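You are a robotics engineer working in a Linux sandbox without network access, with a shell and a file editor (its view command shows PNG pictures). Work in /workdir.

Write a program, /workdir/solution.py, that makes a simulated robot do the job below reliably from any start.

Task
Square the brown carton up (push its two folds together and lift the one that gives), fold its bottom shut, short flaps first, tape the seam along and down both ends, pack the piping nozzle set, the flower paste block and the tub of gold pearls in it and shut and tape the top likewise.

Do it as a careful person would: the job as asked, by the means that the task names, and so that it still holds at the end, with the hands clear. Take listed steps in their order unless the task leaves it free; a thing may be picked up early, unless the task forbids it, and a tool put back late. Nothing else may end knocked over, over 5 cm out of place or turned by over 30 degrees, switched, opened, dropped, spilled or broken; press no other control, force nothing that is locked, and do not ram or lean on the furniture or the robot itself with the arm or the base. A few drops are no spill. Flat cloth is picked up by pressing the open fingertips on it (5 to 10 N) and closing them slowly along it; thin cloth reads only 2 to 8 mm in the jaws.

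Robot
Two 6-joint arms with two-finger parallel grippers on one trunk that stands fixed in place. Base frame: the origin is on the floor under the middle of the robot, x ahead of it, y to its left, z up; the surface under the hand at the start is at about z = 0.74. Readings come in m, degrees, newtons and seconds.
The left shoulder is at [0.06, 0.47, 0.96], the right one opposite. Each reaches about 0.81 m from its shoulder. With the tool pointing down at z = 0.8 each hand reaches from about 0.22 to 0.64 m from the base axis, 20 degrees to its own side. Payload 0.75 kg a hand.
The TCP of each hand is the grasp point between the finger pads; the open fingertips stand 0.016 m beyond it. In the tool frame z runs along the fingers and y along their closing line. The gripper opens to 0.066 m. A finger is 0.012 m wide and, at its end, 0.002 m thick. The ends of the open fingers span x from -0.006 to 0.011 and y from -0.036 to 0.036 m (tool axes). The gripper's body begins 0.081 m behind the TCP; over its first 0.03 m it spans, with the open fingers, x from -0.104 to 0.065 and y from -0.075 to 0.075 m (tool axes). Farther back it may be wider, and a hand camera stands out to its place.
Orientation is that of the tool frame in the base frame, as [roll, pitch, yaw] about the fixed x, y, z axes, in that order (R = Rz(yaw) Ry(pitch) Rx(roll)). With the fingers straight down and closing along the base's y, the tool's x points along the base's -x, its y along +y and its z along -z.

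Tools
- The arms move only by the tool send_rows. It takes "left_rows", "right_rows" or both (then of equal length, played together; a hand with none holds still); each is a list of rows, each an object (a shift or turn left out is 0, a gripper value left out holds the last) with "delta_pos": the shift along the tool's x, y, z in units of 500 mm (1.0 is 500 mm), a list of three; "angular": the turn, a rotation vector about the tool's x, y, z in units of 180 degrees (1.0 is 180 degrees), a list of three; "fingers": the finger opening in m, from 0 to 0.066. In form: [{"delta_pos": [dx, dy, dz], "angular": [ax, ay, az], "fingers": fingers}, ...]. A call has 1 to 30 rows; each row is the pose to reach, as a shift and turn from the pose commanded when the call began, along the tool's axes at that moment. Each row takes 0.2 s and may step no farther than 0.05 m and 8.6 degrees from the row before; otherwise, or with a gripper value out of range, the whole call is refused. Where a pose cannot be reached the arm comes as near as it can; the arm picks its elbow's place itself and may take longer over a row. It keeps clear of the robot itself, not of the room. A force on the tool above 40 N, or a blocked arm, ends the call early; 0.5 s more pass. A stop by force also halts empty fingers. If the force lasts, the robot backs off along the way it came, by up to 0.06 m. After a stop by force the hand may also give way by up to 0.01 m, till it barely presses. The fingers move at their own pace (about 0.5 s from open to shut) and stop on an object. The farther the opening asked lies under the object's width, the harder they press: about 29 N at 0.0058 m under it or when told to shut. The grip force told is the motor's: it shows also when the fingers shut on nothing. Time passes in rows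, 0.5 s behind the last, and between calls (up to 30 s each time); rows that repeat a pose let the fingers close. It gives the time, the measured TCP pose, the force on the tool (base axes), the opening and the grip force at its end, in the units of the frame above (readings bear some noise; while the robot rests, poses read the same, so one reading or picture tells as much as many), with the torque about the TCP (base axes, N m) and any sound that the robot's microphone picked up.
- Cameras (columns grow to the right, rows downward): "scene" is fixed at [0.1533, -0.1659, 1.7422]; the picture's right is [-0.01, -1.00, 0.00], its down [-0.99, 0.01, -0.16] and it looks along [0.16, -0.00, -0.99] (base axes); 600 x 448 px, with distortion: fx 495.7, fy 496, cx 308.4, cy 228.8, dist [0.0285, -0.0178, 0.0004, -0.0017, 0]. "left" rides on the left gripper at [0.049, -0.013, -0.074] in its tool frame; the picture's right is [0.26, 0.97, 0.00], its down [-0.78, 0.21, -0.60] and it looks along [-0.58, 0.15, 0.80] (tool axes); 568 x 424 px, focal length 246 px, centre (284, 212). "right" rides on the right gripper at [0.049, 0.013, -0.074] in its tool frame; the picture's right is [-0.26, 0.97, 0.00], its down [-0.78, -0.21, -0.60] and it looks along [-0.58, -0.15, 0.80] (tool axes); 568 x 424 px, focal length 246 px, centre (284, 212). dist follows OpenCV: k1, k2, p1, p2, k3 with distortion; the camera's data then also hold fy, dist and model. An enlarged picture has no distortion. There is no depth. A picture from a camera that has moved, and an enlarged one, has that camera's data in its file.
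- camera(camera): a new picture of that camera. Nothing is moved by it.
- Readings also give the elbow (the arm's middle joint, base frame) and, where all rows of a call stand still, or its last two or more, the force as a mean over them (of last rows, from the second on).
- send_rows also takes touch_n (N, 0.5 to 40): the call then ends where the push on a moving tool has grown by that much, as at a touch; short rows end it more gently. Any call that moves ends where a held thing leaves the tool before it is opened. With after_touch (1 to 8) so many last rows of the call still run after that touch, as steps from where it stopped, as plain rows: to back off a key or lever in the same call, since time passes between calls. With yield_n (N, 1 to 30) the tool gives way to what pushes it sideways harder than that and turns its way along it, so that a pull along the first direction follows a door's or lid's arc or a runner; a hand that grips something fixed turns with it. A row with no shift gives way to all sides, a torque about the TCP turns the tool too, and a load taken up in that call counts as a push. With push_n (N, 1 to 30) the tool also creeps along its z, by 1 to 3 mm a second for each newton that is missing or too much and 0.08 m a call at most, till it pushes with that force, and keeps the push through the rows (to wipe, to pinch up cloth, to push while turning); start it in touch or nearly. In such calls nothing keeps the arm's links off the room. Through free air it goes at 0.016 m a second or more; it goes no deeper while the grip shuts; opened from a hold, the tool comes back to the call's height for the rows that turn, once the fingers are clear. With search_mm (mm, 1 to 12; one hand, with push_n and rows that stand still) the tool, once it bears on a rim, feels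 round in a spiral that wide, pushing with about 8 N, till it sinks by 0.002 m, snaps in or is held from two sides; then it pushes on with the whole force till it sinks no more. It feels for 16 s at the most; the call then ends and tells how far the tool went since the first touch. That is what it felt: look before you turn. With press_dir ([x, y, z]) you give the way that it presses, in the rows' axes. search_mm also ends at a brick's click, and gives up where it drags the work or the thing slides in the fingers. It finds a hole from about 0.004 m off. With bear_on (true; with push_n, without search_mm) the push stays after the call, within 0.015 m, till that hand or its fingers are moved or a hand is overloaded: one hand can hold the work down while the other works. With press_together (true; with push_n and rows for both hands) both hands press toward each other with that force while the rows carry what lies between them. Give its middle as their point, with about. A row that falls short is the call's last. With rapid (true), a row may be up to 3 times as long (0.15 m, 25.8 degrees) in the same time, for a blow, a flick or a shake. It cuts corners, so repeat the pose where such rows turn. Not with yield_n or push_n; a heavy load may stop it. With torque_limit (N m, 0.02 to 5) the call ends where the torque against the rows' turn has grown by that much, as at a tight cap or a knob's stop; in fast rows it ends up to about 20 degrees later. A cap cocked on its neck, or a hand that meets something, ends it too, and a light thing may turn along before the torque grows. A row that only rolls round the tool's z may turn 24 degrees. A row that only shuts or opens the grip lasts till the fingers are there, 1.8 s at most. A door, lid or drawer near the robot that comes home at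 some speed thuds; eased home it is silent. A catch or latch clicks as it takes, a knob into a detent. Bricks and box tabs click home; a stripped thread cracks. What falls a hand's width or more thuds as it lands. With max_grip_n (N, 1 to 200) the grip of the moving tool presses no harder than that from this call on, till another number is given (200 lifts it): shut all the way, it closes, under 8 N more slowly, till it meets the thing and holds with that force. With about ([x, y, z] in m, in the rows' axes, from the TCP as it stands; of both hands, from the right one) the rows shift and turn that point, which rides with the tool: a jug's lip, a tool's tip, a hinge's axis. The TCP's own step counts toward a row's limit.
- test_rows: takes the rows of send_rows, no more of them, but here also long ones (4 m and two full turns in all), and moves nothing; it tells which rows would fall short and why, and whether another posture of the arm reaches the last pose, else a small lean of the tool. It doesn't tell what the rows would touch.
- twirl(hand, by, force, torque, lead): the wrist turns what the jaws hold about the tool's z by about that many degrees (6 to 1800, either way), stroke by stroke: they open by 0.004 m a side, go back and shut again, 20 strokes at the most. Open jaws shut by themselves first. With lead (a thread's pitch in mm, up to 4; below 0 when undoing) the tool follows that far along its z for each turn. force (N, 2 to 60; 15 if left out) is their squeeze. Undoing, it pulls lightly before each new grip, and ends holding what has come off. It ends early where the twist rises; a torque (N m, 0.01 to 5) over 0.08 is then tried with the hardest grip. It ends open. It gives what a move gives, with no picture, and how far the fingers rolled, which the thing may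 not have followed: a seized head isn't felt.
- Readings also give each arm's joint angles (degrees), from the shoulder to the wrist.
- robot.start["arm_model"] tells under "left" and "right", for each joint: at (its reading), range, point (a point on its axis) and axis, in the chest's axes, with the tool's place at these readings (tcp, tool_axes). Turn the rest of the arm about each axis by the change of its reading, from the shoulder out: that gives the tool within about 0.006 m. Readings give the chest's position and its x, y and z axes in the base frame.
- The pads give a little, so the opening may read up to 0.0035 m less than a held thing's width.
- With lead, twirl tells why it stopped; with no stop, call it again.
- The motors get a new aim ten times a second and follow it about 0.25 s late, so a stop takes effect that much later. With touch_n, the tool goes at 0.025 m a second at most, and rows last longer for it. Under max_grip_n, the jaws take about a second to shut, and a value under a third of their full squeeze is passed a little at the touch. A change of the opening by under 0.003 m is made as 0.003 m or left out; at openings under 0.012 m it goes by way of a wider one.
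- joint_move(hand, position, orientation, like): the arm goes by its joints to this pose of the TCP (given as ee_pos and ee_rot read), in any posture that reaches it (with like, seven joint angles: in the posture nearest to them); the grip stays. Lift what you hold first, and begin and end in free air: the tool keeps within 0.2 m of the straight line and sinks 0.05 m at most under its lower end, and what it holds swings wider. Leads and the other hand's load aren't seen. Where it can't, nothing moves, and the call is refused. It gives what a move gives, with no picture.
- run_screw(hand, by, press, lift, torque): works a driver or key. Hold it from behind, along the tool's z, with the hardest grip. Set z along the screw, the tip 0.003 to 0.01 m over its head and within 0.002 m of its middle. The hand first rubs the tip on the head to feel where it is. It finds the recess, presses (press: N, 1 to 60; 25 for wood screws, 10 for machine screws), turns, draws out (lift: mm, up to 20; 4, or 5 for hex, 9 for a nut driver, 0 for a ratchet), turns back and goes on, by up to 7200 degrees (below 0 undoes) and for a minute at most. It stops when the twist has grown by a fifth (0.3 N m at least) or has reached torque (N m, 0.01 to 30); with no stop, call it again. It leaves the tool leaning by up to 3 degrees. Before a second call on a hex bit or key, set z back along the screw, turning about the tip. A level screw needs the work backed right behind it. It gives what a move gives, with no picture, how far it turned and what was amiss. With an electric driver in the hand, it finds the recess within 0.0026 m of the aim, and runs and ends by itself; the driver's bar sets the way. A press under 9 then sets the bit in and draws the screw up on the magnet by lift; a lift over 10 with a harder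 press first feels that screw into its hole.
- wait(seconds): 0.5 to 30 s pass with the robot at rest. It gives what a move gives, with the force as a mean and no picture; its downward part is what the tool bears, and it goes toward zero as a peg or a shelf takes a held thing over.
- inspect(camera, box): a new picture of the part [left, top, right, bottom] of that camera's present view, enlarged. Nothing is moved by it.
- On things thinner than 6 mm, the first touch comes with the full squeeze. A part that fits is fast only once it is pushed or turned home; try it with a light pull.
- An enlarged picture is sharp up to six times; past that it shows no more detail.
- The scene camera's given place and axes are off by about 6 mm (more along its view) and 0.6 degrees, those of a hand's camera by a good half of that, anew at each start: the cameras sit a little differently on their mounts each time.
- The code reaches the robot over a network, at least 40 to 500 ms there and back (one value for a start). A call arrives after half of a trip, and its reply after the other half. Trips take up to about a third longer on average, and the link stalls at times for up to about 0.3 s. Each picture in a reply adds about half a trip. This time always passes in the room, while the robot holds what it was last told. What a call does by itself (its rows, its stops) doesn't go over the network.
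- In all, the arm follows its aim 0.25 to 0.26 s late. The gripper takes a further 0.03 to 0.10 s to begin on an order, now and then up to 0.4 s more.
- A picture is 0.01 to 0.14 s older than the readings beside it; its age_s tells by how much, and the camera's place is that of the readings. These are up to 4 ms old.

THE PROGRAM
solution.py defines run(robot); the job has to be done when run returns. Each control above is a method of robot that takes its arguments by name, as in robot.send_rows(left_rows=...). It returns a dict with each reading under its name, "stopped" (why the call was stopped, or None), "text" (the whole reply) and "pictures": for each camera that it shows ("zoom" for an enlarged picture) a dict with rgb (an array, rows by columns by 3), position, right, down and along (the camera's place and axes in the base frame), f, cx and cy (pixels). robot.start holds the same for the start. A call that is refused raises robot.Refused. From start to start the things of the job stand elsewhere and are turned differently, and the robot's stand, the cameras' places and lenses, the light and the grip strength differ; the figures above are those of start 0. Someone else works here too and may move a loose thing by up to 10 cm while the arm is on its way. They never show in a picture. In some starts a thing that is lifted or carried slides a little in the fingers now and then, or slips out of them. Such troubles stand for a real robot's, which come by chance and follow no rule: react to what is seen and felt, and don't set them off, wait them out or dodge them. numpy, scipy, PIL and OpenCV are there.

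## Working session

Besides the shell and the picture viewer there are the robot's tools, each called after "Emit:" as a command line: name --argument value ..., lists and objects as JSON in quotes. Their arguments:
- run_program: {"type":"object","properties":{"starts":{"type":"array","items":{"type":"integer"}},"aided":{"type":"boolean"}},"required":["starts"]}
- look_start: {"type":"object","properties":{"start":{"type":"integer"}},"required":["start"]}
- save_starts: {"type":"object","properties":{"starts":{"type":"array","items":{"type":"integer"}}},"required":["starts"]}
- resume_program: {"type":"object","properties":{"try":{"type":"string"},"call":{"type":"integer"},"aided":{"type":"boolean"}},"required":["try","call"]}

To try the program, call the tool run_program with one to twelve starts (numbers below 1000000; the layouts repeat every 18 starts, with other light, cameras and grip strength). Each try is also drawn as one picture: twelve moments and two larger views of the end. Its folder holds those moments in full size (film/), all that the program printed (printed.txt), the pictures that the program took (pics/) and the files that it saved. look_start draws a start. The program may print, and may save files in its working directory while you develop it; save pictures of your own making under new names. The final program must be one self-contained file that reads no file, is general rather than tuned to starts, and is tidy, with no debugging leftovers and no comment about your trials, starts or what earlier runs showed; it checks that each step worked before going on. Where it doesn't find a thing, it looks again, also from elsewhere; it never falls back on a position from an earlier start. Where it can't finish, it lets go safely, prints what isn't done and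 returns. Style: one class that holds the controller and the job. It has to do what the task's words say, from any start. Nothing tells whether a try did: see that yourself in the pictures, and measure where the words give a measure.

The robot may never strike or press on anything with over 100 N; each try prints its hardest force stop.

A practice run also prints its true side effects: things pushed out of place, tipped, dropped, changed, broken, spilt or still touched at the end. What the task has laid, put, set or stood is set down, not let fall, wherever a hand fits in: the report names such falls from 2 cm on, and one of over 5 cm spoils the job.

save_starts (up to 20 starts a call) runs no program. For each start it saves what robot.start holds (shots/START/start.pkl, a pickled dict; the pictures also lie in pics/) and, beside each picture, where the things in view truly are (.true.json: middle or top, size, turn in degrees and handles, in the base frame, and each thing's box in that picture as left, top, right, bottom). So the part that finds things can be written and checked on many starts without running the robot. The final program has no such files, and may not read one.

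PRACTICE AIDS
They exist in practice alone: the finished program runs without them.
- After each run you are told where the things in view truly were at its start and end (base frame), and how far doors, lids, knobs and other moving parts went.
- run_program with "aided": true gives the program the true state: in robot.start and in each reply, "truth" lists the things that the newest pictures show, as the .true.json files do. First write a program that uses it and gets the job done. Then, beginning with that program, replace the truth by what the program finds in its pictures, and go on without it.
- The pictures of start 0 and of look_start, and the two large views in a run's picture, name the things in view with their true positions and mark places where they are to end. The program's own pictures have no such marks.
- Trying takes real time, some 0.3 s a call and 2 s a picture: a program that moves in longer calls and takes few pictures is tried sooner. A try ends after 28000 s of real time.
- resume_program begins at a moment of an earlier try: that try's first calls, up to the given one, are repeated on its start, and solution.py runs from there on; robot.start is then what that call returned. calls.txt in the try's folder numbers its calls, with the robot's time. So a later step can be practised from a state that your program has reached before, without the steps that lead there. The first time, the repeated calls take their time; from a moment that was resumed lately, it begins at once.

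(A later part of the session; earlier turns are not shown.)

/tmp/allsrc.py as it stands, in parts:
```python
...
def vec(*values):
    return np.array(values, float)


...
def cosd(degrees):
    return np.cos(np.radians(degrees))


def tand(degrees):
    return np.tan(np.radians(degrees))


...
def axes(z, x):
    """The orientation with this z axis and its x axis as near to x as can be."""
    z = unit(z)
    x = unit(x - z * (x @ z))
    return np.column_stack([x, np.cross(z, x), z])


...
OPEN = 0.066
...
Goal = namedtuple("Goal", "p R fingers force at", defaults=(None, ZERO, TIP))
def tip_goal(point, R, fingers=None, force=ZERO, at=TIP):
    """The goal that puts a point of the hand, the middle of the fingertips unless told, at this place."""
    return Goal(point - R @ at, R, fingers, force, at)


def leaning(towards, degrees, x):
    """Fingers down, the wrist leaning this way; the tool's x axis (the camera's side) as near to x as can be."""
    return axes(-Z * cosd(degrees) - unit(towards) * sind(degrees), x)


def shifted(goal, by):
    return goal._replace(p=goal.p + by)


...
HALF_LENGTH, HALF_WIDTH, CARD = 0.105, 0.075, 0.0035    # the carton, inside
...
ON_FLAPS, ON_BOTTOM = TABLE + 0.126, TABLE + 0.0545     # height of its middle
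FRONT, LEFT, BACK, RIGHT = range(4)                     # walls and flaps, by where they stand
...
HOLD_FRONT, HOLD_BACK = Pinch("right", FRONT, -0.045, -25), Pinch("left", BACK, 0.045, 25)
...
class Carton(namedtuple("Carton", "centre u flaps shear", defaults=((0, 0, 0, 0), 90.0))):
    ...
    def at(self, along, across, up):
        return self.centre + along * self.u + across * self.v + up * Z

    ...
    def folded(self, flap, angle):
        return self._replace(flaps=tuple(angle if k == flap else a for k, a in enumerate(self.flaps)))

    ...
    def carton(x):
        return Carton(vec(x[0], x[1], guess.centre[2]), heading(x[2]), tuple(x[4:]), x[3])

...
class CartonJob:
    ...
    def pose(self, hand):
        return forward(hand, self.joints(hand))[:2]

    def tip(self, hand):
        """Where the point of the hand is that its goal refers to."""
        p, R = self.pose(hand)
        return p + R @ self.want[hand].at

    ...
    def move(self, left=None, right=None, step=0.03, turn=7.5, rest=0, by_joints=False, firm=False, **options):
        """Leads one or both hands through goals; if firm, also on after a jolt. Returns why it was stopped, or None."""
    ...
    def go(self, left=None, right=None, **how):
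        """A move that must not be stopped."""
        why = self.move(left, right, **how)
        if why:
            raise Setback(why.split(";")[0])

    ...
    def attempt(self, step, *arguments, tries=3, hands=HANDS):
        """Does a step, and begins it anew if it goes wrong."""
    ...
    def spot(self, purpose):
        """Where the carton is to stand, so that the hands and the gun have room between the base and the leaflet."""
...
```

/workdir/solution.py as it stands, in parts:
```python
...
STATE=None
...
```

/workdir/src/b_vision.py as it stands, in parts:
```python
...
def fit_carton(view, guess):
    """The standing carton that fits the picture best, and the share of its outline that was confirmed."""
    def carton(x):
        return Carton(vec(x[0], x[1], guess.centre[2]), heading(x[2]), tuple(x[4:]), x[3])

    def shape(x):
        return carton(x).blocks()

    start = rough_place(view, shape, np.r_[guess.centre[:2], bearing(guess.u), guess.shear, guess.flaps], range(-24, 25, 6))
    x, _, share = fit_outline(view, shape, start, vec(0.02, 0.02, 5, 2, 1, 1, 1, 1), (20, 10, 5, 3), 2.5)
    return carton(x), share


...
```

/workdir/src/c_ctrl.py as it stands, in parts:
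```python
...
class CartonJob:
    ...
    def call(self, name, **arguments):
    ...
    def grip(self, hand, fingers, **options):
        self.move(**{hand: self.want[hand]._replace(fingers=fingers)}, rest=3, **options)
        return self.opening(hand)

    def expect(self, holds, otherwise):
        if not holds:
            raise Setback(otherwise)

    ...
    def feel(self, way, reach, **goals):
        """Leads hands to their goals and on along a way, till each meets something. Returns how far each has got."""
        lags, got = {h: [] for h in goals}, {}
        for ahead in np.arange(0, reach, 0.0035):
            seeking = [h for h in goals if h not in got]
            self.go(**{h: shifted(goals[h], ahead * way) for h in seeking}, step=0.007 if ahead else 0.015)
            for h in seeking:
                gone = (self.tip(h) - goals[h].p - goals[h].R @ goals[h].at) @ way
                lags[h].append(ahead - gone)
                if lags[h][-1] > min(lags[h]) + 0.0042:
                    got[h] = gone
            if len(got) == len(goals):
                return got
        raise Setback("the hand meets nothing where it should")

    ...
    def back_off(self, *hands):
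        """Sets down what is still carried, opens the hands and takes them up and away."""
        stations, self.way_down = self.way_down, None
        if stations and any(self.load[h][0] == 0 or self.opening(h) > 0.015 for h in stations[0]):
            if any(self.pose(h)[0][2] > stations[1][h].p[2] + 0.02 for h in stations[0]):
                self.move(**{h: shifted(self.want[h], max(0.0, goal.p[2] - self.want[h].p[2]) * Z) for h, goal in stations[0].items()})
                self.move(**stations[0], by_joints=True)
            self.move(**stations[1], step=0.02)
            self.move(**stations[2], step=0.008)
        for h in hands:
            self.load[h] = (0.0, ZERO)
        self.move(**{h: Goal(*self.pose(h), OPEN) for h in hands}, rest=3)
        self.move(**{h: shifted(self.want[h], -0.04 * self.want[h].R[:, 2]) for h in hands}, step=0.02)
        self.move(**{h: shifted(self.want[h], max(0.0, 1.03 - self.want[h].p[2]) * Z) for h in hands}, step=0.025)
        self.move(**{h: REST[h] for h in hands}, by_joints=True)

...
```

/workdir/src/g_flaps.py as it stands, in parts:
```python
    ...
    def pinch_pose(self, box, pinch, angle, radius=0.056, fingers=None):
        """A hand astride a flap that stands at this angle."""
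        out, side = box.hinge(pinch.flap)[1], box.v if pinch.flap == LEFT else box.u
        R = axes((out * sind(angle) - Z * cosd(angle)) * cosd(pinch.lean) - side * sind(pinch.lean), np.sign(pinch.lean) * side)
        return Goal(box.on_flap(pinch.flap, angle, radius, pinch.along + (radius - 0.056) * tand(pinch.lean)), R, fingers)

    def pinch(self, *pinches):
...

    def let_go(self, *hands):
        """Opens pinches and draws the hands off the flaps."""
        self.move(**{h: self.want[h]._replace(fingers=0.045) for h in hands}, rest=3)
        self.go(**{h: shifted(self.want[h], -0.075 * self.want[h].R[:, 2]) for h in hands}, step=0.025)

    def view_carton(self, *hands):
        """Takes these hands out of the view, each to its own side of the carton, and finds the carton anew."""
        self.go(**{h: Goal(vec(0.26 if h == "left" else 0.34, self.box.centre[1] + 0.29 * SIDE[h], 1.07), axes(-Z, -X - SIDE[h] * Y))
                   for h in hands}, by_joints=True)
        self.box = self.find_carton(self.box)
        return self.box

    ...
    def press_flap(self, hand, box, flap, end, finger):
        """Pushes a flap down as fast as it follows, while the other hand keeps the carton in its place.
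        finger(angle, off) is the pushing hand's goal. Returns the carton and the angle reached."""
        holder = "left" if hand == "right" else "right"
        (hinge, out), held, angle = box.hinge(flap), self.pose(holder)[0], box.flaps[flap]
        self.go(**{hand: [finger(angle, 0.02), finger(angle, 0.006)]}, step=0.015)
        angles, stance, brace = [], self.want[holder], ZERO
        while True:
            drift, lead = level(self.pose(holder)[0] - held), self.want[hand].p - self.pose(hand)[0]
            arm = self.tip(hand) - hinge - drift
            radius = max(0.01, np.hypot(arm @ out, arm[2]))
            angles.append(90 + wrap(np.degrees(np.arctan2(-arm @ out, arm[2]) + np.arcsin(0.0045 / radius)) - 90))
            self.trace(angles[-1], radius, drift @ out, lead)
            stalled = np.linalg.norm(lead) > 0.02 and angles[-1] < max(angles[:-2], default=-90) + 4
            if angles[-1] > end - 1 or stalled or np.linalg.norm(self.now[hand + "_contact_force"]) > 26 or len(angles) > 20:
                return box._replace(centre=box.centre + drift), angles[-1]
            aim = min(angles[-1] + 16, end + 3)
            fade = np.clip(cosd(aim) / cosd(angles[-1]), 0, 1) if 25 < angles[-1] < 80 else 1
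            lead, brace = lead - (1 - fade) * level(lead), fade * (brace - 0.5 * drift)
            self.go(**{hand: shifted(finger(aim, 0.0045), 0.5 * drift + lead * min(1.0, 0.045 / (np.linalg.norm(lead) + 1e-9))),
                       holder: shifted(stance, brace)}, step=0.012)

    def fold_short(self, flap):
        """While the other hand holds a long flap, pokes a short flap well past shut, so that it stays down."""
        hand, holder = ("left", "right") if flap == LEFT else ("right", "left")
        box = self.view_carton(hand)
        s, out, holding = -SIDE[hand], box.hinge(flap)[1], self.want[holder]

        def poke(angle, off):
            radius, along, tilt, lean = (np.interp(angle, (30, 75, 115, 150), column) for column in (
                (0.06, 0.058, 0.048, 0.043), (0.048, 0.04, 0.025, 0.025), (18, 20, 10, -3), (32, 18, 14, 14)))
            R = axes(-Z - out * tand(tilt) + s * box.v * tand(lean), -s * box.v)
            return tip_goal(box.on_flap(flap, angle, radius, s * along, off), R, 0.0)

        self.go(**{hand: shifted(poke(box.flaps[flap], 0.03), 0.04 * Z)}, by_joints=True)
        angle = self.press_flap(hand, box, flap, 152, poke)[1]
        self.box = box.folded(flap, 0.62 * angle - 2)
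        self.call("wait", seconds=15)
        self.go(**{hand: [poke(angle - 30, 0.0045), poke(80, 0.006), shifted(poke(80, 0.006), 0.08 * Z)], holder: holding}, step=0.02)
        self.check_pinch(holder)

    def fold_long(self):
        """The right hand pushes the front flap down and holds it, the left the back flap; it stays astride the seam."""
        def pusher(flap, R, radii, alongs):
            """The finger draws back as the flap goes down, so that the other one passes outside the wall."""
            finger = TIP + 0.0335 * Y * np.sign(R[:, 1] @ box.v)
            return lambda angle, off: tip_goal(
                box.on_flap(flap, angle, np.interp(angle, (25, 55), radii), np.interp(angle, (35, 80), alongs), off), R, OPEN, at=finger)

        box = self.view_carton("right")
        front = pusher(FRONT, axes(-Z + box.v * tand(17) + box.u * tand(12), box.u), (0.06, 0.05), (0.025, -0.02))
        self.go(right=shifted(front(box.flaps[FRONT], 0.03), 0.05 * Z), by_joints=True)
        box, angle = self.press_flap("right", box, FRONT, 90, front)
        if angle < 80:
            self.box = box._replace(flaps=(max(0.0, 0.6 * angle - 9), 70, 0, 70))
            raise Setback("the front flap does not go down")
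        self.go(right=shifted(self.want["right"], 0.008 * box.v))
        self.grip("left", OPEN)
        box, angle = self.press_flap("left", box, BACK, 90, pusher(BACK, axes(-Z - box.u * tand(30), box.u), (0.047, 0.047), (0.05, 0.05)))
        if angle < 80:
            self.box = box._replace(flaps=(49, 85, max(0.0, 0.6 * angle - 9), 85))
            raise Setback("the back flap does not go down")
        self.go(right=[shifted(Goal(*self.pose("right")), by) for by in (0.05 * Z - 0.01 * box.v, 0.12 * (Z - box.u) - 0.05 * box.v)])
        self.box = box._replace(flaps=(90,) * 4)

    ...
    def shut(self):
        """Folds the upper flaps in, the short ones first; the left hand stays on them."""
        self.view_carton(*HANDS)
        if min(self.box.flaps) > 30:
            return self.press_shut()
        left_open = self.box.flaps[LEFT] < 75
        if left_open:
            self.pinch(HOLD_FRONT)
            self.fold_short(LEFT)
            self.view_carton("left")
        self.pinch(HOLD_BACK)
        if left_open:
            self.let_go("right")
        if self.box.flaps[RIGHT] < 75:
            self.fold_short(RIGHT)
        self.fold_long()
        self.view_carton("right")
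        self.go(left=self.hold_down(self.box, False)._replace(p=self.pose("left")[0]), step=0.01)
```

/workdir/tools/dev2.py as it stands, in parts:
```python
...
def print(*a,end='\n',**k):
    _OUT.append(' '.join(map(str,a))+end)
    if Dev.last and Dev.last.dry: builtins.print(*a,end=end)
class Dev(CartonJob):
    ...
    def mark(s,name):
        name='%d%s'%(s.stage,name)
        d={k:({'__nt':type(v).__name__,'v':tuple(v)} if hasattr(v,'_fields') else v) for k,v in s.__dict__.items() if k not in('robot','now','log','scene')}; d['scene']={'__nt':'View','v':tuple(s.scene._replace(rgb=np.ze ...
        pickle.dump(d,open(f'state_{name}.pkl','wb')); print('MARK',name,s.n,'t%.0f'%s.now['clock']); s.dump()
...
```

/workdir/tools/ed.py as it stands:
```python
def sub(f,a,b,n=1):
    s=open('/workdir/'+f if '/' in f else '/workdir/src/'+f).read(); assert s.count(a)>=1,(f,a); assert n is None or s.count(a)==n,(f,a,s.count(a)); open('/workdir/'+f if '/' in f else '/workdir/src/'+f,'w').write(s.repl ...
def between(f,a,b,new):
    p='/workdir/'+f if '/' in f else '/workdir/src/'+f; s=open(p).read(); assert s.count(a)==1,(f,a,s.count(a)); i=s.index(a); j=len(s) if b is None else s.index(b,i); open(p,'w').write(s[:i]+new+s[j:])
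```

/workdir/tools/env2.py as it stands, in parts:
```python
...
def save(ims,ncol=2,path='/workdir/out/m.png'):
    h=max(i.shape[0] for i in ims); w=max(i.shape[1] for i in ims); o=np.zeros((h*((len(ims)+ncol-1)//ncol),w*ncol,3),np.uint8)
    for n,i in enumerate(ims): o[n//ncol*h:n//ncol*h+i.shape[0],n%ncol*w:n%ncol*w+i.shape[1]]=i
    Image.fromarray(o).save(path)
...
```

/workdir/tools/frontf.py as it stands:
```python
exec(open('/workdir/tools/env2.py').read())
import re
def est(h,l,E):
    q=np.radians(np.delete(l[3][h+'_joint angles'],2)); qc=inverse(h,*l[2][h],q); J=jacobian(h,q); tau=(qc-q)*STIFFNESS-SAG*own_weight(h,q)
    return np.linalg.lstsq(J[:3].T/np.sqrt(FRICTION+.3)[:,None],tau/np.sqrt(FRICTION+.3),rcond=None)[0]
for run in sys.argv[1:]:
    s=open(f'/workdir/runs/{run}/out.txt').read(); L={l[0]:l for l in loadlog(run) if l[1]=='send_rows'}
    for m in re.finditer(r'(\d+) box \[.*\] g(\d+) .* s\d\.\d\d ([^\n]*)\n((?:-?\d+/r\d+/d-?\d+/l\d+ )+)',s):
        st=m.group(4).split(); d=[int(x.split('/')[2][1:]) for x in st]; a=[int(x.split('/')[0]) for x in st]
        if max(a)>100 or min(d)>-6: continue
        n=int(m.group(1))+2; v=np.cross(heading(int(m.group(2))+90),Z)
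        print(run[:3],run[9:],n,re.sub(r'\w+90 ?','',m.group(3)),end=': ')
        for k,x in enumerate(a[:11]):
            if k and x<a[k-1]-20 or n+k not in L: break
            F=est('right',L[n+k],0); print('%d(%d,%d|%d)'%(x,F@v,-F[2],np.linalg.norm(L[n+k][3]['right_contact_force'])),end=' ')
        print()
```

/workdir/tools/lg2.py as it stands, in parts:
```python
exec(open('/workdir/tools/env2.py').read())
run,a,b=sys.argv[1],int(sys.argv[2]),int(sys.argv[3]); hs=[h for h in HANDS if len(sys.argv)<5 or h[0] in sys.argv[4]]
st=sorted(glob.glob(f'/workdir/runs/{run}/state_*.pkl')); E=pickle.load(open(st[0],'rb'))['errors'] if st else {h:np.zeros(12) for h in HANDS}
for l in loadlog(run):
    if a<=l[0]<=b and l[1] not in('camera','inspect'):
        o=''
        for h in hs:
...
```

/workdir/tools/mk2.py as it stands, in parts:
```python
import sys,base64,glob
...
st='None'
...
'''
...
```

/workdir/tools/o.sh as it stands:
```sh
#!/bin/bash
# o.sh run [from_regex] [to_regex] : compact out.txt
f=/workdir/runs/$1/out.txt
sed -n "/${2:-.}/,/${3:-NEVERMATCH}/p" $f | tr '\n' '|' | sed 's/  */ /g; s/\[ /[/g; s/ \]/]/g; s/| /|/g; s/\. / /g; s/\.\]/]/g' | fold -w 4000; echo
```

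```bash
cd /workdir && cat src/f_square.py; tools/o.sh 059_start5 'MARK 1 ' 'MARK 2 ' | cut -c1-2500
```

```text
    # ------------------------------------------------------------ squaring up

    def press_on_flat(self, hand, flat, spot, up=0.0, force=0.0):
        """Shut fingertips on a spot of the flat carton, leaning no more than the arm's reach asks."""
        u = heading(flat[2])
        point = vec(*flat[:2], TABLE + 0.008 + up) + spot[0] * u + spot[1] * np.cross(u, Z)
        way = outward(hand, point)
        tilt = np.degrees(np.arcsin(np.clip((np.linalg.norm(level(point - shoulder(hand))) - 0.5) / 0.22, 0, 0.67)))
        return tip_goal(point, leaning(-way, tilt, SIDE[hand] * np.cross(way, Z)), 0.0, -force * Z)

    def slide_flat(self, flat, target):
        """Draws the flat carton to the target under the fingertips; with one hand if the other cannot reach it."""
        spots = {}
        for h, along in (("left", 0.07), ("right", -0.18)):
            for across in (0, 0.045, -0.045, 0.09, -0.09):
                if h not in spots and all(workable(h, self.press_on_flat(h, x, (along, across)), reach=0.565) for x in (flat, target)):
                    spots[h] = along, across
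        if len(spots) < 2:
            spots, target = {"right": (-0.075, 0.0)}, np.r_[flat[:2] + 0.08 * unit(target[:2] - flat[:2]), flat[2]]

        def presses(x, up, force):
            return {h: self.press_on_flat(h, x, spot, up + level_of[h], force) for h, spot in spots.items()}

        level_of = dict.fromkeys(spots, 0.0)
        self.go(**presses(flat, 0.1, 0), by_joints=True)
        self.confirm(flat_shape, flat[:3])
        self.go(**presses(flat, 0.025, 0))
        level_of = {h: 0.01 - gone for h, gone in self.feel(-Z, 0.035, **presses(flat, 0.01, 0)).items()}
        start, end = (x[:2] - 0.075 * heading(x[2])[:2] for x in (flat, target))
        way = []
        for k in np.linspace(0, 1, 7):
            turn = flat[2] + (target[2] - flat[2]) * k * k
            way.append(presses(np.r_[start + (end - start) * min(1, 1.5 * k) + 0.075 * heading(turn)[:2], turn], 0, 6))
        self.go_through(way, step=0.012, turn=4)
        self.go_through([presses(target, 0.005, 0), presses(target, 0.1, 0)])

    def square(self, lying):
        """Pushes the two folds together, lifts the right one, and bends the tube on so that it springs back square."""
        u, shear = heading(lying[2]), lying[3]
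        v, left_fold = np.cross(u, Z), vec(*lying[:2], TABLE) + HALF_LENGTH * u

        def stop(push, gap=0.004, up=0.0, down=6.0):
            return tip_goal(left_fold + gap * u + up * Z, leaning(u, 42, -v), 0.0, -push * u - down * Z, TIP + 0.002 * Y)

        def lifter(angle, force=ZERO, gap=0.0, up=0.0):
            fold = left_fold + 2 * HALF_WIDTH * (sind(angle) * Z - cosd(angle) * u) - 2 * HALF_LENGTH * u
            up += np.interp(angle, (15, 70), (height - 2 * HALF_WIDTH * sind(2), -0.007))
            return tip_goal(fold - (CARD * sind(angle) + gap) * u + up * Z, leaning(-u, 13, -v), OPEN, force, TIP - OPEN / 2 * Y)

        def pushing(angle, push, down=3.0):
            diagonal = unit((HALF_LENGTH + HALF_WIDTH * cosd(angle)) * u - HALF_WIDTH * sind(angle) * Z)
            return {"left": stop(push, down=down), "right": lifter(angle, push * diagonal, up=floor)}

        def span():
            return np.linalg.norm(self.tip("left") - self.tip("right"))

        height = next(self.fold_heights)
        self.go(stop(0, 0.014, 0.1, 0), lifter(shear, gap=0.018, up=0.1), by_joints=True)
        self.go(stop(0, 0.014, 0.05, 0), lifter(shear, gap=0.018, up=0.04))
        self.confirm(lambda x: lying_shape(np.r_[x, shear]), lying[:3])
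        self.feel(-Z, 0.035, left=stop(0, 0.014, 0.01, 0), **({"right": lifter(2, gap=0.018)} if shear < 8 else {}))
        floor = self.tip("right")[2] - TABLE if shear < 8 else 0.0
        left_fold = level(left_fold + ((self.tip("left") - left_fold) @ u - 0.004) * u) + self.tip("left")[2] * Z
        floor += TABLE - left_fold[2]
        self.go(left=stop(0))
        raised = 0.0
        for gap in np.arange(0.028, -0.007, -0.0055):
            self.go(right=lifter(shear, gap=gap, up=floor + raised), step=0.006)
            raised += 0.8 * (self.want["right"].p[2] - raised - self.pose("right")[0][2])
            self.note_glide(raised, self.tip("right")[2] - left_fold[2] - floor)
        floor += raised
        if shear < 8:
            self.go(**pushing(shear, 6, 6), step=0.005, firm=True)
            flat = span()
            self.expect(flat > 0.356, "the finger slid over the fold")
            for push in (13, 19):
                self.go_through([pushing(6, 8, 5), pushing(7, push, 5), pushing(14, push), pushing(20, 9), pushing(35, 7)],
                                step=0.008, firm=True)
                self.show(push, flat)
                if span() < flat - 0.009:
                    break
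            else:
                self.go(**pushing(shear, 5), step=0.01)
                self.go(stop(0, 0.02, 0.005, 0), lifter(shear, gap=0.015))
                raise Setback("the fold did not give")
        self.go_through([pushing(angle, 4) for angle in np.linspace(max(45, shear + 8), 102, 7)], step=0.014, firm=True)
        self.go(right=lifter(104, u - 4 * Z), left=stop(0, down=0), step=0.01)
        self.go(left=[stop(0, 0.03, 0.03, 0), stop(0, 0.12, 0.16, 0)], step=0.02)
        self.go(right=[lifter(angle, 0.5 * u - 4 * Z) for angle in (112, 120, 128)] + [lifter(136, -6 * Z)], step=0.012)
        self.call("wait", seconds=12)
        self.go(right=[lifter(angle, gap=up / 2, up=up) for angle, up in ((125, 0.004), (110, 0.008), (95, 0.015), (85, 0.04), (85, 0.08))], step=0.015)

    def stand_up(self, lying, box):
        """Pinches the roof's near flap, lets the tube hang from it, and stands it on its far end."""
        u, shear = heading(lying[2]), lying[3]
        v = np.cross(u, Z)
        hinge = vec(*lying[:2], TABLE + 1.5 * CARD) + 2 * HALF_WIDTH * (sind(shear) * Z - cosd(shear) * u) - LONG_HINGE * v + 0.02 * u

        def hand(point, u, slope, fingers=None):
            return Goal(point, axes((np.cross(u, Z) * sind(slope) - Z * cosd(slope)) * cosd(22) - u * sind(22), u), fingers)

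        self.go(left=hand(hinge - 0.11 * v + 0.05 * Z, u, 50, OPEN), by_joints=True)
        self.confirm(lambda x: lying_shape(np.r_[x, shear]), lying[:3])
        self.go(left=[hand(hinge - 0.1 * v + 0.012 * Z, u, 50), hand(hinge - 0.05 * v + 0.004 * Z, u, 50)], step=0.015)
        self.go(left=hand(hinge + 0.055 * (Z * cosd(55) - v * sind(55)), u, 55, 0.0), step=0.008, rest=3)
        self.check_pinch("left")
        down = box.on_flap(BACK, 0, 0.055, 0.02)
        self.go(left=[hand(vec(max(0.31, hinge[0]), hinge[1], 1.0), u, 38), hand(vec(max(0.345, hinge[0] + 0.03), hinge[1], 1.05), u, 20),
                      hand(down + 0.06 * Z, box.u, -8)], step=0.018, turn=5)
        self.go(left=[hand(down + 0.02 * Z, box.u, -8), hand(down - 0.002 * Z, box.u, -4)], step=0.01)
        self.check_pinch("left")
        self.let_go("left")

    def square_up(self):
        """Brings the flat carton within easy reach, opens it, and stands it with its bottom end up."""
        self.rest(*HANDS)
        target = vec(max(0.325, self.depth() - 0.273), max(-0.04, self.places[GUN][1] + 0.37), 90)
        if self.box is not None:
            box, share = fit_carton(self.look("scene", self.box.centre, 0.22), self.box)
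            if share > 0.55:
                self.box = box
                return
        self.tube = self.find_tube(self.tube)
        for _ in range(3):
            if self.tube[3] > 8 or (np.abs(self.tube[:3] - target) < (0.025, 0.025, 8)).all():
                break
            self.slide_flat(self.tube[:3], target)
            self.rest(*HANDS)
            self.tube = np.r_[self.find_flat()[0], 2]
        if self.tube[3] < 78:
            self.square(self.tube)
            self.rest(*HANDS)
            self.tube = self.find_tube(self.tube)
            self.expect(self.tube[3] > 72, "the carton does not stay open")
        self.mark("tube")
        self.box = self.spot("bottom")
        self.stand_up(self.tube, self.box)
        self.view_carton("left")
MARK 1 78 t171|82 tube [319 -53 90 2] err [-1 -3 -0 3] s0.96|85 conf [0 0 0] 0.94 0.95|91 felt 11 11 STOP 92 row 3 (right hand): the force on the tool passed its limit |square_up: stopped in row 3 (right hand): the force on the tool passed its limit at 47 N (the readings are from after the stop)|tie l tie r 102 tube [319 -53 90 2] err [-1 -3 -0 3] s0.92|105 conf [0 0 0] 0.95 0.95|110 felt 11 9 0.3/6.9 -0.8/8.7 0.8/5.4 1.2/6.8 0.6/8.1 0.5/7.5 1.5/6.1 121 13 sh 2.0 t 12 y -90.0 c [328 -32 766] d 0 Le[6 5 1] Re[8 -11 -2]|123 19 sh 34.4 t 1 y -90.0 c [322 -40 743] d 16 Le[-1 -1 2] Re[4 0 1]|131 tube [315 -59 90 93] err [-1 -5 -0 94] s0.84|MARK 1tube 131 t268|133 conf [0 0 0] 0.86 0.81|141 box [318 -93] g44 err [-1 -3 0] -0.5 sh91/91 [0 -2 -2 1] s0.78 BB-3|MARK 2 141 t293|
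```

```bash
cd /workdir && python3 -W ignore tools/lg2.py 059_start5 84 94 r | cut -c1-200;  python3 -W ignore tools/lg2.py 059_start5 105 113 r | cut -c1-200; sed -n '90,94p' runs/059_start5/calls.txt | cut -c1-200
```

```text
84 t182  | p[ 318 -298  811] e[-2  0 -1] a[0 0 0] F[-1  1  2] o66.1 g0 q[ 26  10 134  22  33   8] 
86 t184  | p[ 319 -297  772] e[-1  0  0] a[0 0 0] F[1 0 3] o66.1 g0 q[ 26  17 134  28  26   1] 
87 t185  | p[ 318 -297  767] e[-2  0 -1] a[0 0 0] F[-1  1  4] o66.1 g0 q[ 26  18 134  29  25   0] 
88 t186  | p[ 318 -297  764] e[-2  0 -1] a[0 0 1] F[1 0 3] o66.1 g0 q[ 26  18 134  30  25  -1] 
89 t187  | p[ 318 -297  761] e[-2  0  0] a[0 0 0] F[ 0 -1  6] o65.5 g0 q[ 26  19 134  30  24   0] 
90 t188  | p[ 318 -297  761] e[-2  0  3] a[0 0 0] F[-5 -4 20] o65.8 g0 q[ 26  19 134  30  24  -1] 
91 t189  | p[ 319 -297  761] e[-1  0  6] a[ 0  0 -1] F[-10  -8  34] o66.1 g0 q[ 26  19 134  31  24  -1] 
92 t190  | p[ 319 -297  761] e[-1  0  6] a[ 0  1 -1] F[-1 -2  8] o66.1 g0 q[ 26  19 134  31  24  -1] stopped in row 3 (right hand): the force
93 t192  | p[ 319 -297  763] e[0 0 2] a[0 0 0] F[ 2  1 -6] o66.1 g0 q[ 26  19 134  31  24  -1] 
94 t193  | p[ 320 -305  803] e[1 2 3] a[ 0 -1  0] F[ 4  3 -4] o66.1 g0 q[ 25  11 135  24  31   6] 
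106 t212  | p[ 319 -297  771] e[-1  0  1] a[0 0 0] F[1 1 3] o66.1 g0 q[ 26  17 134  28  26   1] 
107 t213  | p[ 317 -298  765] e[-3  0 -1] a[0 1 0] F[ 0 -1  3] o66.1 g0 q[ 26  18 134  29  25   0] 
108 t214  | p[ 317 -297  762] e[-3  0 -1] a[0 1 0] F[ 0 -1  3] o66.1 g0 q[ 26  19 134  30  25  -1] 
109 t215  | p[ 319 -297  761] e[-2  0  1] a[ 0  1 -1] F[-2 -3 18] o65.8 g0 q[ 26  19 134  30  24   0] 
110 t216  | p[ 319 -297  761] e[-2  0  5] a[ 0  0 -1] F[-6 -5 30] o66.1 g0 q[ 26  19 134  31  24   0] 
111 t217  | p[ 319 -297  761] e[-2  0  5] a[ 0  0 -1] F[-6 -5 30] o65.8 g0 q[ 26  19 134  31  24  -1] 
112 t219  | p[ 319 -298  768] e[-1  0  0] a[0 0 0] F[ 4  2 -5] o66.1 g0 q[ 26  18 134  28  25   2] 
113 t220  | p[ 320 -292  769] e[0 0 1] a[0 0 0] F[-3 -1  0] o66.1 g0 q[ 27  18 134  28  25   3] 
90 187.9 s send_rows
91 188.9 s send_rows
92 190.3 s send_rows
93 191.9 s send_rows
94 193.1 s send_rows
```

```bash
cd /workdir && cp -r src /tmp/src_ctx12 && cat > /tmp/e.py <<'EOF'
exec(open('/workdir/tools/ed.py').read())
between('c_ctrl','        lags, got = {h: [] for h in goals}, {}','            if len(got) == len(goals):','''        trail, got = {h: [] for h in goals}, {}
        for ahead in np.arange(0, reach, 0.0035):
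            seeking = [h for h in goals if h not in got]
            self.go(**{h: shifted(goals[h], ahead * way) for h in seeking}, step=0.007 if ahead else 0.015)
            for h in seeking:
                gone = (self.tip(h) - goals[h].p - goals[h].R @ goals[h].at) @ way
                trail[h].append(vec(ahead - gone, -way @ self.now[h + "_contact_force"]))
                lag, push = trail[h][-1] - np.min(trail[h], 0)
                if lag > (0.002 if push > 12 else 0.0042):
                    got[h] = gone
''')
sub('c_ctrl','''        self.move(**{h: Goal(*self.pose(h), OPEN) for h in hands}, rest=3)
''','''        self.move(**{h: Goal(*self.pose(h)) for h in hands}, step=0.008)
        self.move(**{h: Goal(*self.pose(h), OPEN) for h in hands}, rest=3)
''')
sub('b_vision','''    return carton(x), share
''','''    return carton(x)._replace(flaps=guess.flaps), share
''')
EOF
cat tools/ed.py; python3 /tmp/e.py; grep -n "_replace(flaps=guess" src/*.py
```

```text
def sub(f,a,b,n=1):
    s=open('/workdir/'+f if '/' in f else '/workdir/src/'+f).read(); assert s.count(a)>=1,(f,a); assert n is None or s.count(a)==n,(f,a,s.count(a)); open('/workdir/'+f if '/' in f else '/workdir/src/'+f,'w').write(s.replace(a,b))
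def between(f,a,b,new):
    p='/workdir/'+f if '/' in f else '/workdir/src/'+f; s=open(p).read(); assert s.count(a)==1,(f,a,s.count(a)); i=s.index(a); j=len(s) if b is None else s.index(b,i); open(p,'w').write(s[:i]+new+s[j:])Traceback (most recent call last):
  File "/tmp/e.py", line 2, in <module>
    between('c_ctrl','        lags, got = {h: [] for h in goals}, {}','            if len(got) == len(goals):','''        trail, got = {h: [] for h in goals}, {}
    ~~~~~~~^^^^^^^^^^^^^^^^^^^^^^^^^^^^^^^^^^^^^^^^^^^^^^^^^^^^^^^^^^^^^^^^^^^^^^^^^^^^^^^^^^^^^^^^^^^^^^^^^^^^^^^^^^^^^^^^^^^^^^^^^^^^^^^^^^^^^^^^^^^^^^^^^^^^^^
            for ahead in np.arange(0, reach, 0.0035):
            ^^^^^^^^^^^^^^^^^^^^^^^^^^^^^^^^^^^^^^^^^
    ...<7 lines>...
                        got[h] = gone
                        ^^^^^^^^^^^^^
    ''')
    ^^^^
  File "<string>", line 4, in between
FileNotFoundError: [Errno 2] No such file or directory: '/workdir/src/c_ctrl'
```

```bash
cd /workdir && sed -i "s/'c_ctrl'/'c_ctrl.py'/g; s/'b_vision'/'b_vision.py'/" /tmp/e.py && cat >> /tmp/e.py <<'EOF'
G='g_flaps.py'
sub(G,'''            if angles[-1] > end - 1 or stalled or np.linalg.norm(self.now[hand + "_contact_force"]) > 26 or len(angles) > 20:''',
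'''            if angles[-1] > end - 1 or stalled or np.linalg.norm(self.now[hand + "_contact_force"]) > 30 or len(angles) > 20:''')
sub(G,'''            aim = min(angles[-1] + 16, end + 3)
            fade = np.clip(cosd(aim) / cosd(angles[-1]), 0, 1) if 25 < angles[-1] < 80 else 1
''','''            aim, pace = min(angles[-1] + 16, end + 3), np.clip(angles[-1] - angles[-2:][0], 0, 16)
            fade = max(0, cosd(angles[-1] + pace) / cosd(angles[-1])) if 25 < angles[-1] < 80 else 1
''')
sub(G,'''        self.box = box.folded(flap, 0.62 * angle - 2)
        self.call("wait", seconds=15)
''','''        self.box = box.folded(flap, max(0.0, 0.62 * angle - 4))
        self.expect(angle > 120, "a short flap does not go in")
        self.call("wait", seconds=15)
''')
sub(G,'''    def let_go(self, *hands):''','''    def hold_flap(self, pinch):
        """Holds the carton by a long flap, which it bends out of the short flaps' way."""
        self.pinch(pinch)
        self.go(**{pinch.hand: self.pinch_pose(self.box, pinch, -6)}, step=0.012, turn=5)

    def let_go(self, *hands):''')
between(G,'        box = self.view_carton("right")\n        front = pusher','        self.go(right=[shifted(Goal(*self.pose("right")), by)','''        box, holding = self.view_carton("right"), self.want["left"]
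        if box.centre[2] == ON_BOTTOM:
            # The contents keep the short flaps from being bent well past shut, so a fingertip holds the left one down.
            astride = tip_goal(box.at(0.065, HALF_WIDTH + CARD - 0.0105, 0.049), leaning(box.u, 33, box.u), 0.025)
            self.grip("left", astride.fingers)
            self.go(left=[shifted(astride, 0.03 * Z), astride], step=0.01)
        front = pusher(FRONT, axes(-Z + box.v * tand(17) + box.u * tand(12), box.u), (0.06, 0.05), (0.025, -0.02))
        self.go(right=shifted(front(box.flaps[FRONT], 0.03), 0.05 * Z), by_joints=True)
        box, angle = self.press_flap("right", box, FRONT, 90, front)
        self.box = box.folded(FRONT, max(0.0, 0.6 * angle - 9))
        self.expect(angle > 80, "the front flap does not go down")
        self.go(holding._replace(fingers=OPEN), shifted(self.want["right"], 0.008 * box.v), step=0.015, rest=2)
        box, angle = self.press_flap("left", box, BACK, 90, pusher(BACK, axes(-Z - box.u * tand(30), box.u), (0.052, 0.047), (0.05, 0.05)))
        self.box = self.box.folded(BACK, max(0.0, 0.6 * angle - 9))._replace(centre=box.centre)
        self.expect(angle > 80, "the back flap does not go down")
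''')
sub(G,'np.interp(angle, (25, 55), radii)','np.interp(angle, (35, 60), radii)')
sub(G,'self.pinch(HOLD_FRONT)','self.hold_flap(HOLD_FRONT)')
sub(G,'self.pinch(HOLD_BACK)','self.hold_flap(HOLD_BACK)')
sub(G,'self.box.flaps[LEFT] < 75','self.box.flaps[LEFT] < 70')
sub(G,'self.box.flaps[RIGHT] < 75','self.box.flaps[RIGHT] < 70')
sub('f_square.py','self.box = self.spot("bottom")\n','self.box = self.spot("bottom").folded(BACK, -5)\n')
EOF
python3 /tmp/e.py; sed -n '/def fold_long/,/def press_shut/p' src/g_flaps.py
```

```text
    def fold_long(self):
        """The right hand pushes the front flap down and holds it, the left the back flap; it stays astride the seam."""
        def pusher(flap, R, radii, alongs):
            """The finger draws back as the flap goes down, so that the other one passes outside the wall."""
            finger = TIP + 0.0335 * Y * np.sign(R[:, 1] @ box.v)
            return lambda angle, off: tip_goal(
                box.on_flap(flap, angle, np.interp(angle, (35, 60), radii), np.interp(angle, (35, 80), alongs), off), R, OPEN, at=finger)

        box, holding = self.view_carton("right"), self.want["left"]
        if box.centre[2] == ON_BOTTOM:
            # The contents keep the short flaps from being bent well past shut, so a fingertip holds the left one down.
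            astride = tip_goal(box.at(0.065, HALF_WIDTH + CARD - 0.0105, 0.049), leaning(box.u, 33, box.u), 0.025)
            self.grip("left", astride.fingers)
            self.go(left=[shifted(astride, 0.03 * Z), astride], step=0.01)
        front = pusher(FRONT, axes(-Z + box.v * tand(17) + box.u * tand(12), box.u), (0.06, 0.05), (0.025, -0.02))
        self.go(right=shifted(front(box.flaps[FRONT], 0.03), 0.05 * Z), by_joints=True)
        box, angle = self.press_flap("right", box, FRONT, 90, front)
        self.box = box.folded(FRONT, max(0.0, 0.6 * angle - 9))
        self.expect(angle > 80, "the front flap does not go down")
        self.go(holding._replace(fingers=OPEN), shifted(self.want["right"], 0.008 * box.v), step=0.015, rest=2)
        box, angle = self.press_flap("left", box, BACK, 90, pusher(BACK, axes(-Z - box.u * tand(30), box.u), (0.052, 0.047), (0.05, 0.05)))
        self.box = self.box.folded(BACK, max(0.0, 0.6 * angle - 9))._replace(centre=box.centre)
        self.expect(angle > 80, "the back flap does not go down")
        self.go(right=[shifted(Goal(*self.pose("right")), by) for by in (0.05 * Z - 0.01 * box.v, 0.12 * (Z - box.u) - 0.05 * box.v)])
        self.box = box._replace(flaps=(90,) * 4)

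    def press_shut(self):
```

```bash
cd /workdir && sed -i 's/if min(self.box.flaps) > 30:/if min(self.box.flaps) > 40:/' src/g_flaps.py && cat > x/top.py <<'EOF'
def run(robot):
    b=Dev(robot,STATE); b.box=b.box._replace(flaps=(-13,0,-13,0))
    b.attempt(b.carry_open, b.spot("top"), (HOLD_BACK, HOLD_FRONT), (-15, 0, 8, 0))
    fl=b.fold_long
    def f():
        b.mark('long'); fl()
    b.fold_long=f
    mk=b.mark
    def m(n):
        del b.fold_long, b.mark; mk(n); b.fold_long=f; b.mark=m
    b.mark=m
    b.shut(); b.mark('shut')
EOF
python3 tools/mk2.py x/top.py runs/059_start7/state_5.pkl && python3 -W ignore tools/dry2.py runs/059_start7 395 | tail -8 | cut -c1-300
```

```text
dry ok, calls to 467 sim s 169
```

Emit:
resume_program --try "059_start7" --call 395 --aided true

```text
start 7: the program ran to its end; ended at 863 s after 91 calls; force stops 0; side effects: kit carton back top is still touched; kit carton front top is still touched; picture: runs/060_start7/film.png
truly, at the start (base frame, m): piping nozzle set middle [0.406, 0.011, 0.76], turned 168.0 degrees; brown carton inside top [0.471, -0.192, 0.818], turned -124.0 degrees; flower paste block middle [0.519, 0.045, 0.757], turned -83.0 degrees; tub of gold pearls middle [0.6, 0.086, 0.772], turned -97.0 degrees; brown carton back wall middle [0.423, -0.341, 0.751], turned to 178.0 degrees (shut 90.0, open 0.0); brown carton back bottom flap middle [0.349, -0.291, 0.751], turned to 0.0 degrees (shut 90.0, open 0.0); brown carton back top flap middle [0.496, -0.391, 0.751], turned to 0.0 degrees (shut 90.0, open 0.0); brown carton front bottom flap middle [0.434, -0.167, 0.742], turned to 0.0 degrees (shut 90.0, open 0.0); brown carton left bottom flap middle [0.454, -0.144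, 0.748], turned to 0.0 degrees (shut 90.0, open 0.0); brown carton left wall middle [0.524, -0.192, 0.748], turned to 2.0 degrees (shut 90.0, open 0.0); brown carton front top flap middle [0.581, -0.267, 0.742], turned to 0.0 degrees (shut 90.0, open 0.0); brown carton left top flap middle [0.594, -0.24, 0.748], turned to 0.0 degrees (shut 90.0, open 0.0); red tape gun middle [0.502, -0.554, 0.769], turned 14.0 degrees; carton leaflet middle [0.795, -0.191, 0.873], turned -79.0 degrees
truly, at the end (base frame, m): brown carton middle [0.317, -0.137, 0.793], turned 150.0 degrees; piping nozzle set middle [0.301, -0.055, 0.767], turned -118.0 degrees; brown carton inside top [0.355, -0.07, 0.748], turned 150.0 degrees; flower paste block middle [0.394, -0.118, 0.764], turned -121.0 degrees; tub of gold pearls middle [0.338, -0.096, 0.775], turned -165.0 degrees; brown carton right top flap middle [0.296, -0.037, 0.839], turned to 90.0 degrees (shut 90.0, open 0.0); brown carton back top flap middle [0.376, -0.037, 0.844], turned to 88.3 degrees (shut 90.0, open 0.0); brown carton front top flap middle [0.336, -0.103, 0.843], turned to 90.3 degrees (shut 90.0, open 0.0); brown carton right wall middle [0.263, -0.017, 0.793], turned to 90.7 degrees (shut 90.0, open 0.0); brown carton back wall middle [0.395, -0.004, 0.793], turned to 89.3 degrees (shut 90.0, open 0.0); brown carton left top flap middle [0.416, -0.104, 0.839], turned to 90.0 degrees (shut 90.0, open 0.0); brown carton back bottom flap middle [0.376, -0.037, 0.742], turned to 89.8 degrees (shut 90.0, open 0.0); brown carton front bottom flap middle [0.336, -0.103, 0.742], turned to 89.8 degrees (shut 90.0, open 0.0); brown carton left bottom flap middle [0.416, -0.104, 0.746], turned to 89.7 degrees (shut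 90.0, open 0.0); brown carton left wall middle [0.449, -0.124, 0.793], turned to 90.7 degrees (shut 90.0, open 0.0); red tape gun middle [0.498, -0.559, 0.769], turned 14.0 degrees
truly, parts that move: brown carton back wall turns from 90 (shut) to 0 (open) degrees: 178 at the start, 45 to 178 on the way, 89.3 at the end; brown carton back bottom flap turns from 90 (shut) to 0 (open) degrees: 0 at the start, -24.3 to 90.3 on the way, 89.8 at the end; brown carton back top flap turns from 90 (shut) to 0 (open) degrees: 0 at the start, -27.4 to 88.3 on the way, 88.3 at the end; brown carton front bottom flap turns from 90 (shut) to 0 (open) degrees: 0 at the start, -4.8 to 90.3 on the way, 89.8 at the end; brown carton left bottom flap turns from 90 (shut) to 0 (open) degrees: 0 at the start, 0 to 143.8 on the way, 89.7 at the end; brown carton left wall turns from 90 (shut) to 0 (open) degrees: 2 at the start, 2 to 135 on the way, 90.7 at the end; brown carton front top flap turns from 90 (shut) to 0 (open) degrees: 0 at the start, -27.8 to 90.3 on the way, 90.3 at the end; brown carton left top flap turns from 90 (shut) to 0 (open) degrees: 0 at the start, 0 to 138.8 on the way, 90 at the end
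```

```bash
cd /workdir; tools/o.sh 060_start7 | cut -c1-3000; python3 -W ignore tools/frontf.py 060_start7
```

```text
397 box [355 50] g49 err [-4 3 2] 0.9 sh89/91 [-13 0 -13 0] s0.79 BB90 BT-13 FB90 FT-14 LB90 RB90|399 conf [0 0 0] 0.64 0.63|407 box [352 -74] g48 err [-1 2 2] 0.4 sh88/91 [0 0 0 0] s0.76 BT-3 FB90 LB90 RB90|409 conf [0 1 -1] 0.67 0.68|414 box [352 -74] g48 err [-3 2 2] 0.3 sh88/91 [0 0 0 0] s0.68 BB90 BT-3 FB90 FT-6 LB90 RB90|-4/r60/d-1/l3 9/r59/d-2/l3 19/r58/d-5/l7 32/r59/d-5/l10 46/r60/d-4/l11 60/r59/d-4/l12 74/r57/d-3/l11 89/r53/d-2/l9 103/r52/d-0/l13 120/r51/d1/l10 132/r49/d3/l7 137/r47/d6/l10 136/r46/d10/l17 138/r44/d11/l23 433 box [347 -67] g50 err [-2 2 2] 0.2 sh89/91 [0 82 0 0] s0.92 BB90 BT-3 FB90 FT-6 LB90 RT80|435 conf [1 1 1] 0.78 0.80|442 box [346 -65] g51 err [-2 4 2] 0.7 sh89/91 [0 82 0 0] s0.83 BB90 BT-6 FB90 FT-6 LB90 RT80|-3/r57/d0/l4 4/r56/d0/l13 11/r60/d-0/l20 26/r62/d-0/l20 41/r64/d-0/l14 58/r62/d-0/l8 72/r60/d-0/l6 90/r58/d-1/l5 105/r54/d-0/l7 120/r50/d-0/l9 134/r50/d0/l13 145/r46/d1/l17 145/r46/d1/l24 145/r46/d1/l31 MARK 5long 459 t829|461 box [349 -63] g51 err [-2 3 1] 0.3 sh89/91 [0 82 0 86] s0.90 BB90 BT-6 FB90 FT-6 LB90 LT84 RB90 RT80|-5/r59/d-0/l3 10/r59/d-1/l5 23/r59/d-3/l5 38/r58/d-4/l6 50/r57/d-4/l14 67/r51/d-2/l13 82/r49/d-2/l14 93/r52/d-1/l13 -4/r52/d-1/l3 3/r51/d0/l11 10/r51/d0/l19 26/r53/d-0/l18 37/r55/d-0/l17 48/r51/d-0/l18 60/r44/d-0/l20 73/r45/d0/l18 90/r45/d0/l12 485 box [353 -68] g61 err [-3 3 2] 0.4 sh89/91 [90 90 90 90] s1.00 BB90 BT88 FB90 FT90 LB90 LT90 RT90|MARK 5shut 486 t864|
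```

```bash
cd /workdir
grep -n "tape l\|tape r" runs/059_start7/out.txt runs/059_start0/out.txt | cut -c1-120; ls runs/059_start7/pics | grep -v json | sed -n '20,75p' | tr '\n' ' '; cat tools/tp.py
```

```text
runs/059_start7/out.txt:55:311 tape l [3 3 3 3 3 3 3 3 2] [17 20 20 20  0  0  0  0]
runs/059_start7/out.txt:56:313 tape r [4 4 4 4 4 4 4 4 4] [11 12 13 13 15 15 10  0]
runs/059_start0/out.txt:56:317 tape l [4 5 5 5 5 5 4 4 4] [12 12 11 11  0  0  0  0]
runs/059_start0/out.txt:57:319 tape r [6 6 6 6 6 6 6 6 6] [23 19 16 14 13 13 13  0]
039_scene.png 040_zoom.png 041_scene.png 042_zoom.png 047_left.png 061_left.png 075_left.png 089_zoom.png 090_scene.png 091_zoom.png 093_zoom.png 105_scene.png 106_zoom.png 109_zoom.png 127_scene.png 136_zoom.png 139_zoom.png 148_zoom.png 150_zoom.png 152_zoom.png 162_zoom.png 164_zoom.png 168_zoom.png 187_zoom.png 189_zoom.png 196_zoom.png 216_zoom.png 246_zoom.png 249_zoom.png 253_right.png 259_right.png 260_zoom.png 272_scene.png 287_scene.png 295_zoom.png 297_scene.png 328_scene.png 333_scene.png 338_right.png 345_zoom.png 347_left.png 349_right.png 351_zoom.png 353_zoom.png 355_zoom.png 361_zoom.png 363_zoom.png 375_zoom.png 377_zoom.png 379_zoom.png 387_zoom.png 389_zoom.png 392_left.png 398_zoom.png 406_zoom.png 408_left.png import re,sys
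for r in sys.argv[1:]:
    s=open(f'/workdir/runs/{r}/out.txt').read(); s=re.sub(r' +',' ',s).replace('[ ','[')
    print(r,re.findall(r'roll (\[.*?\] \S+)',s),re.findall(r'cal (\[.*?\])',s),re.findall(r'hover tape (\[.*?\])',s)[:2])
    for m in re.finditer(r'T(-?\d+)/\S+ \S+>(-?\d+),(-?\d+),(-?\d+)\S* TRUE \[(.*?)\] th\S+ dw \[(.*?)\] box \[(.*?)\] (-?\d+)|tape ([lr]) (\[.*?\] \[.*?\])|(tape_seam: .{25})',s):
        if m.group(1):
            t=list(map(int,m.group(5).split())); b=list(map(int,m.group(7).split())); rd=[int(m.group(k)) for k in(2,3,4)]
            if t[0]<-110: print('\n ',end='')
            print(f'T{m.group(1)} {t[0]},{t[1]},{t[2]} e{t[0]-rd[0]},{t[1]-rd[1]},{t[2]-rd[2]} y{m.group(8)}',end=' | ')
        elif m.group(9): print('\n   ',m.group(9),m.group(10),end='')
        else: print('\n   ',m.group(11),end='')
    print()
```

```bash
cd /workdir && python3 -c "
from PIL import Image
import glob
fs=['runs/059_start7/pics/347_left.png','runs/059_start7/pics/349_right.png','runs/059_start7/pics/351_zoom.png']
L=sorted(glob.glob('runs/059_start0/pics/3[3-6]*_left.png'));print(L); fs.append(L[0])
W=Image.new('RGB',(1136,848))
for k,f in enumerate(fs): W.paste(Image.open(f).convert('RGB').resize((568,424)),(568*(k%2),424*(k//2)))
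W.save('out/m.png')"
```

```text
['runs/059_start0/pics/356_left.png']
```

View /workdir/out/m.png

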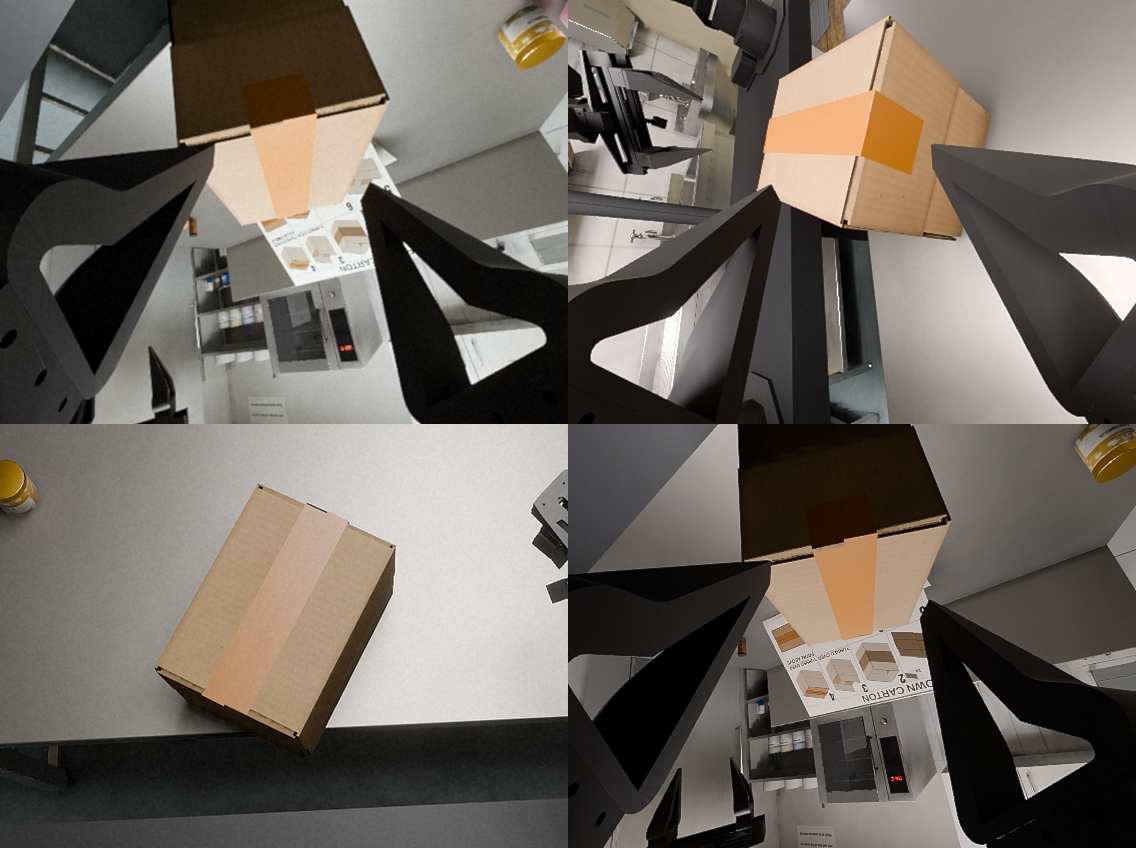

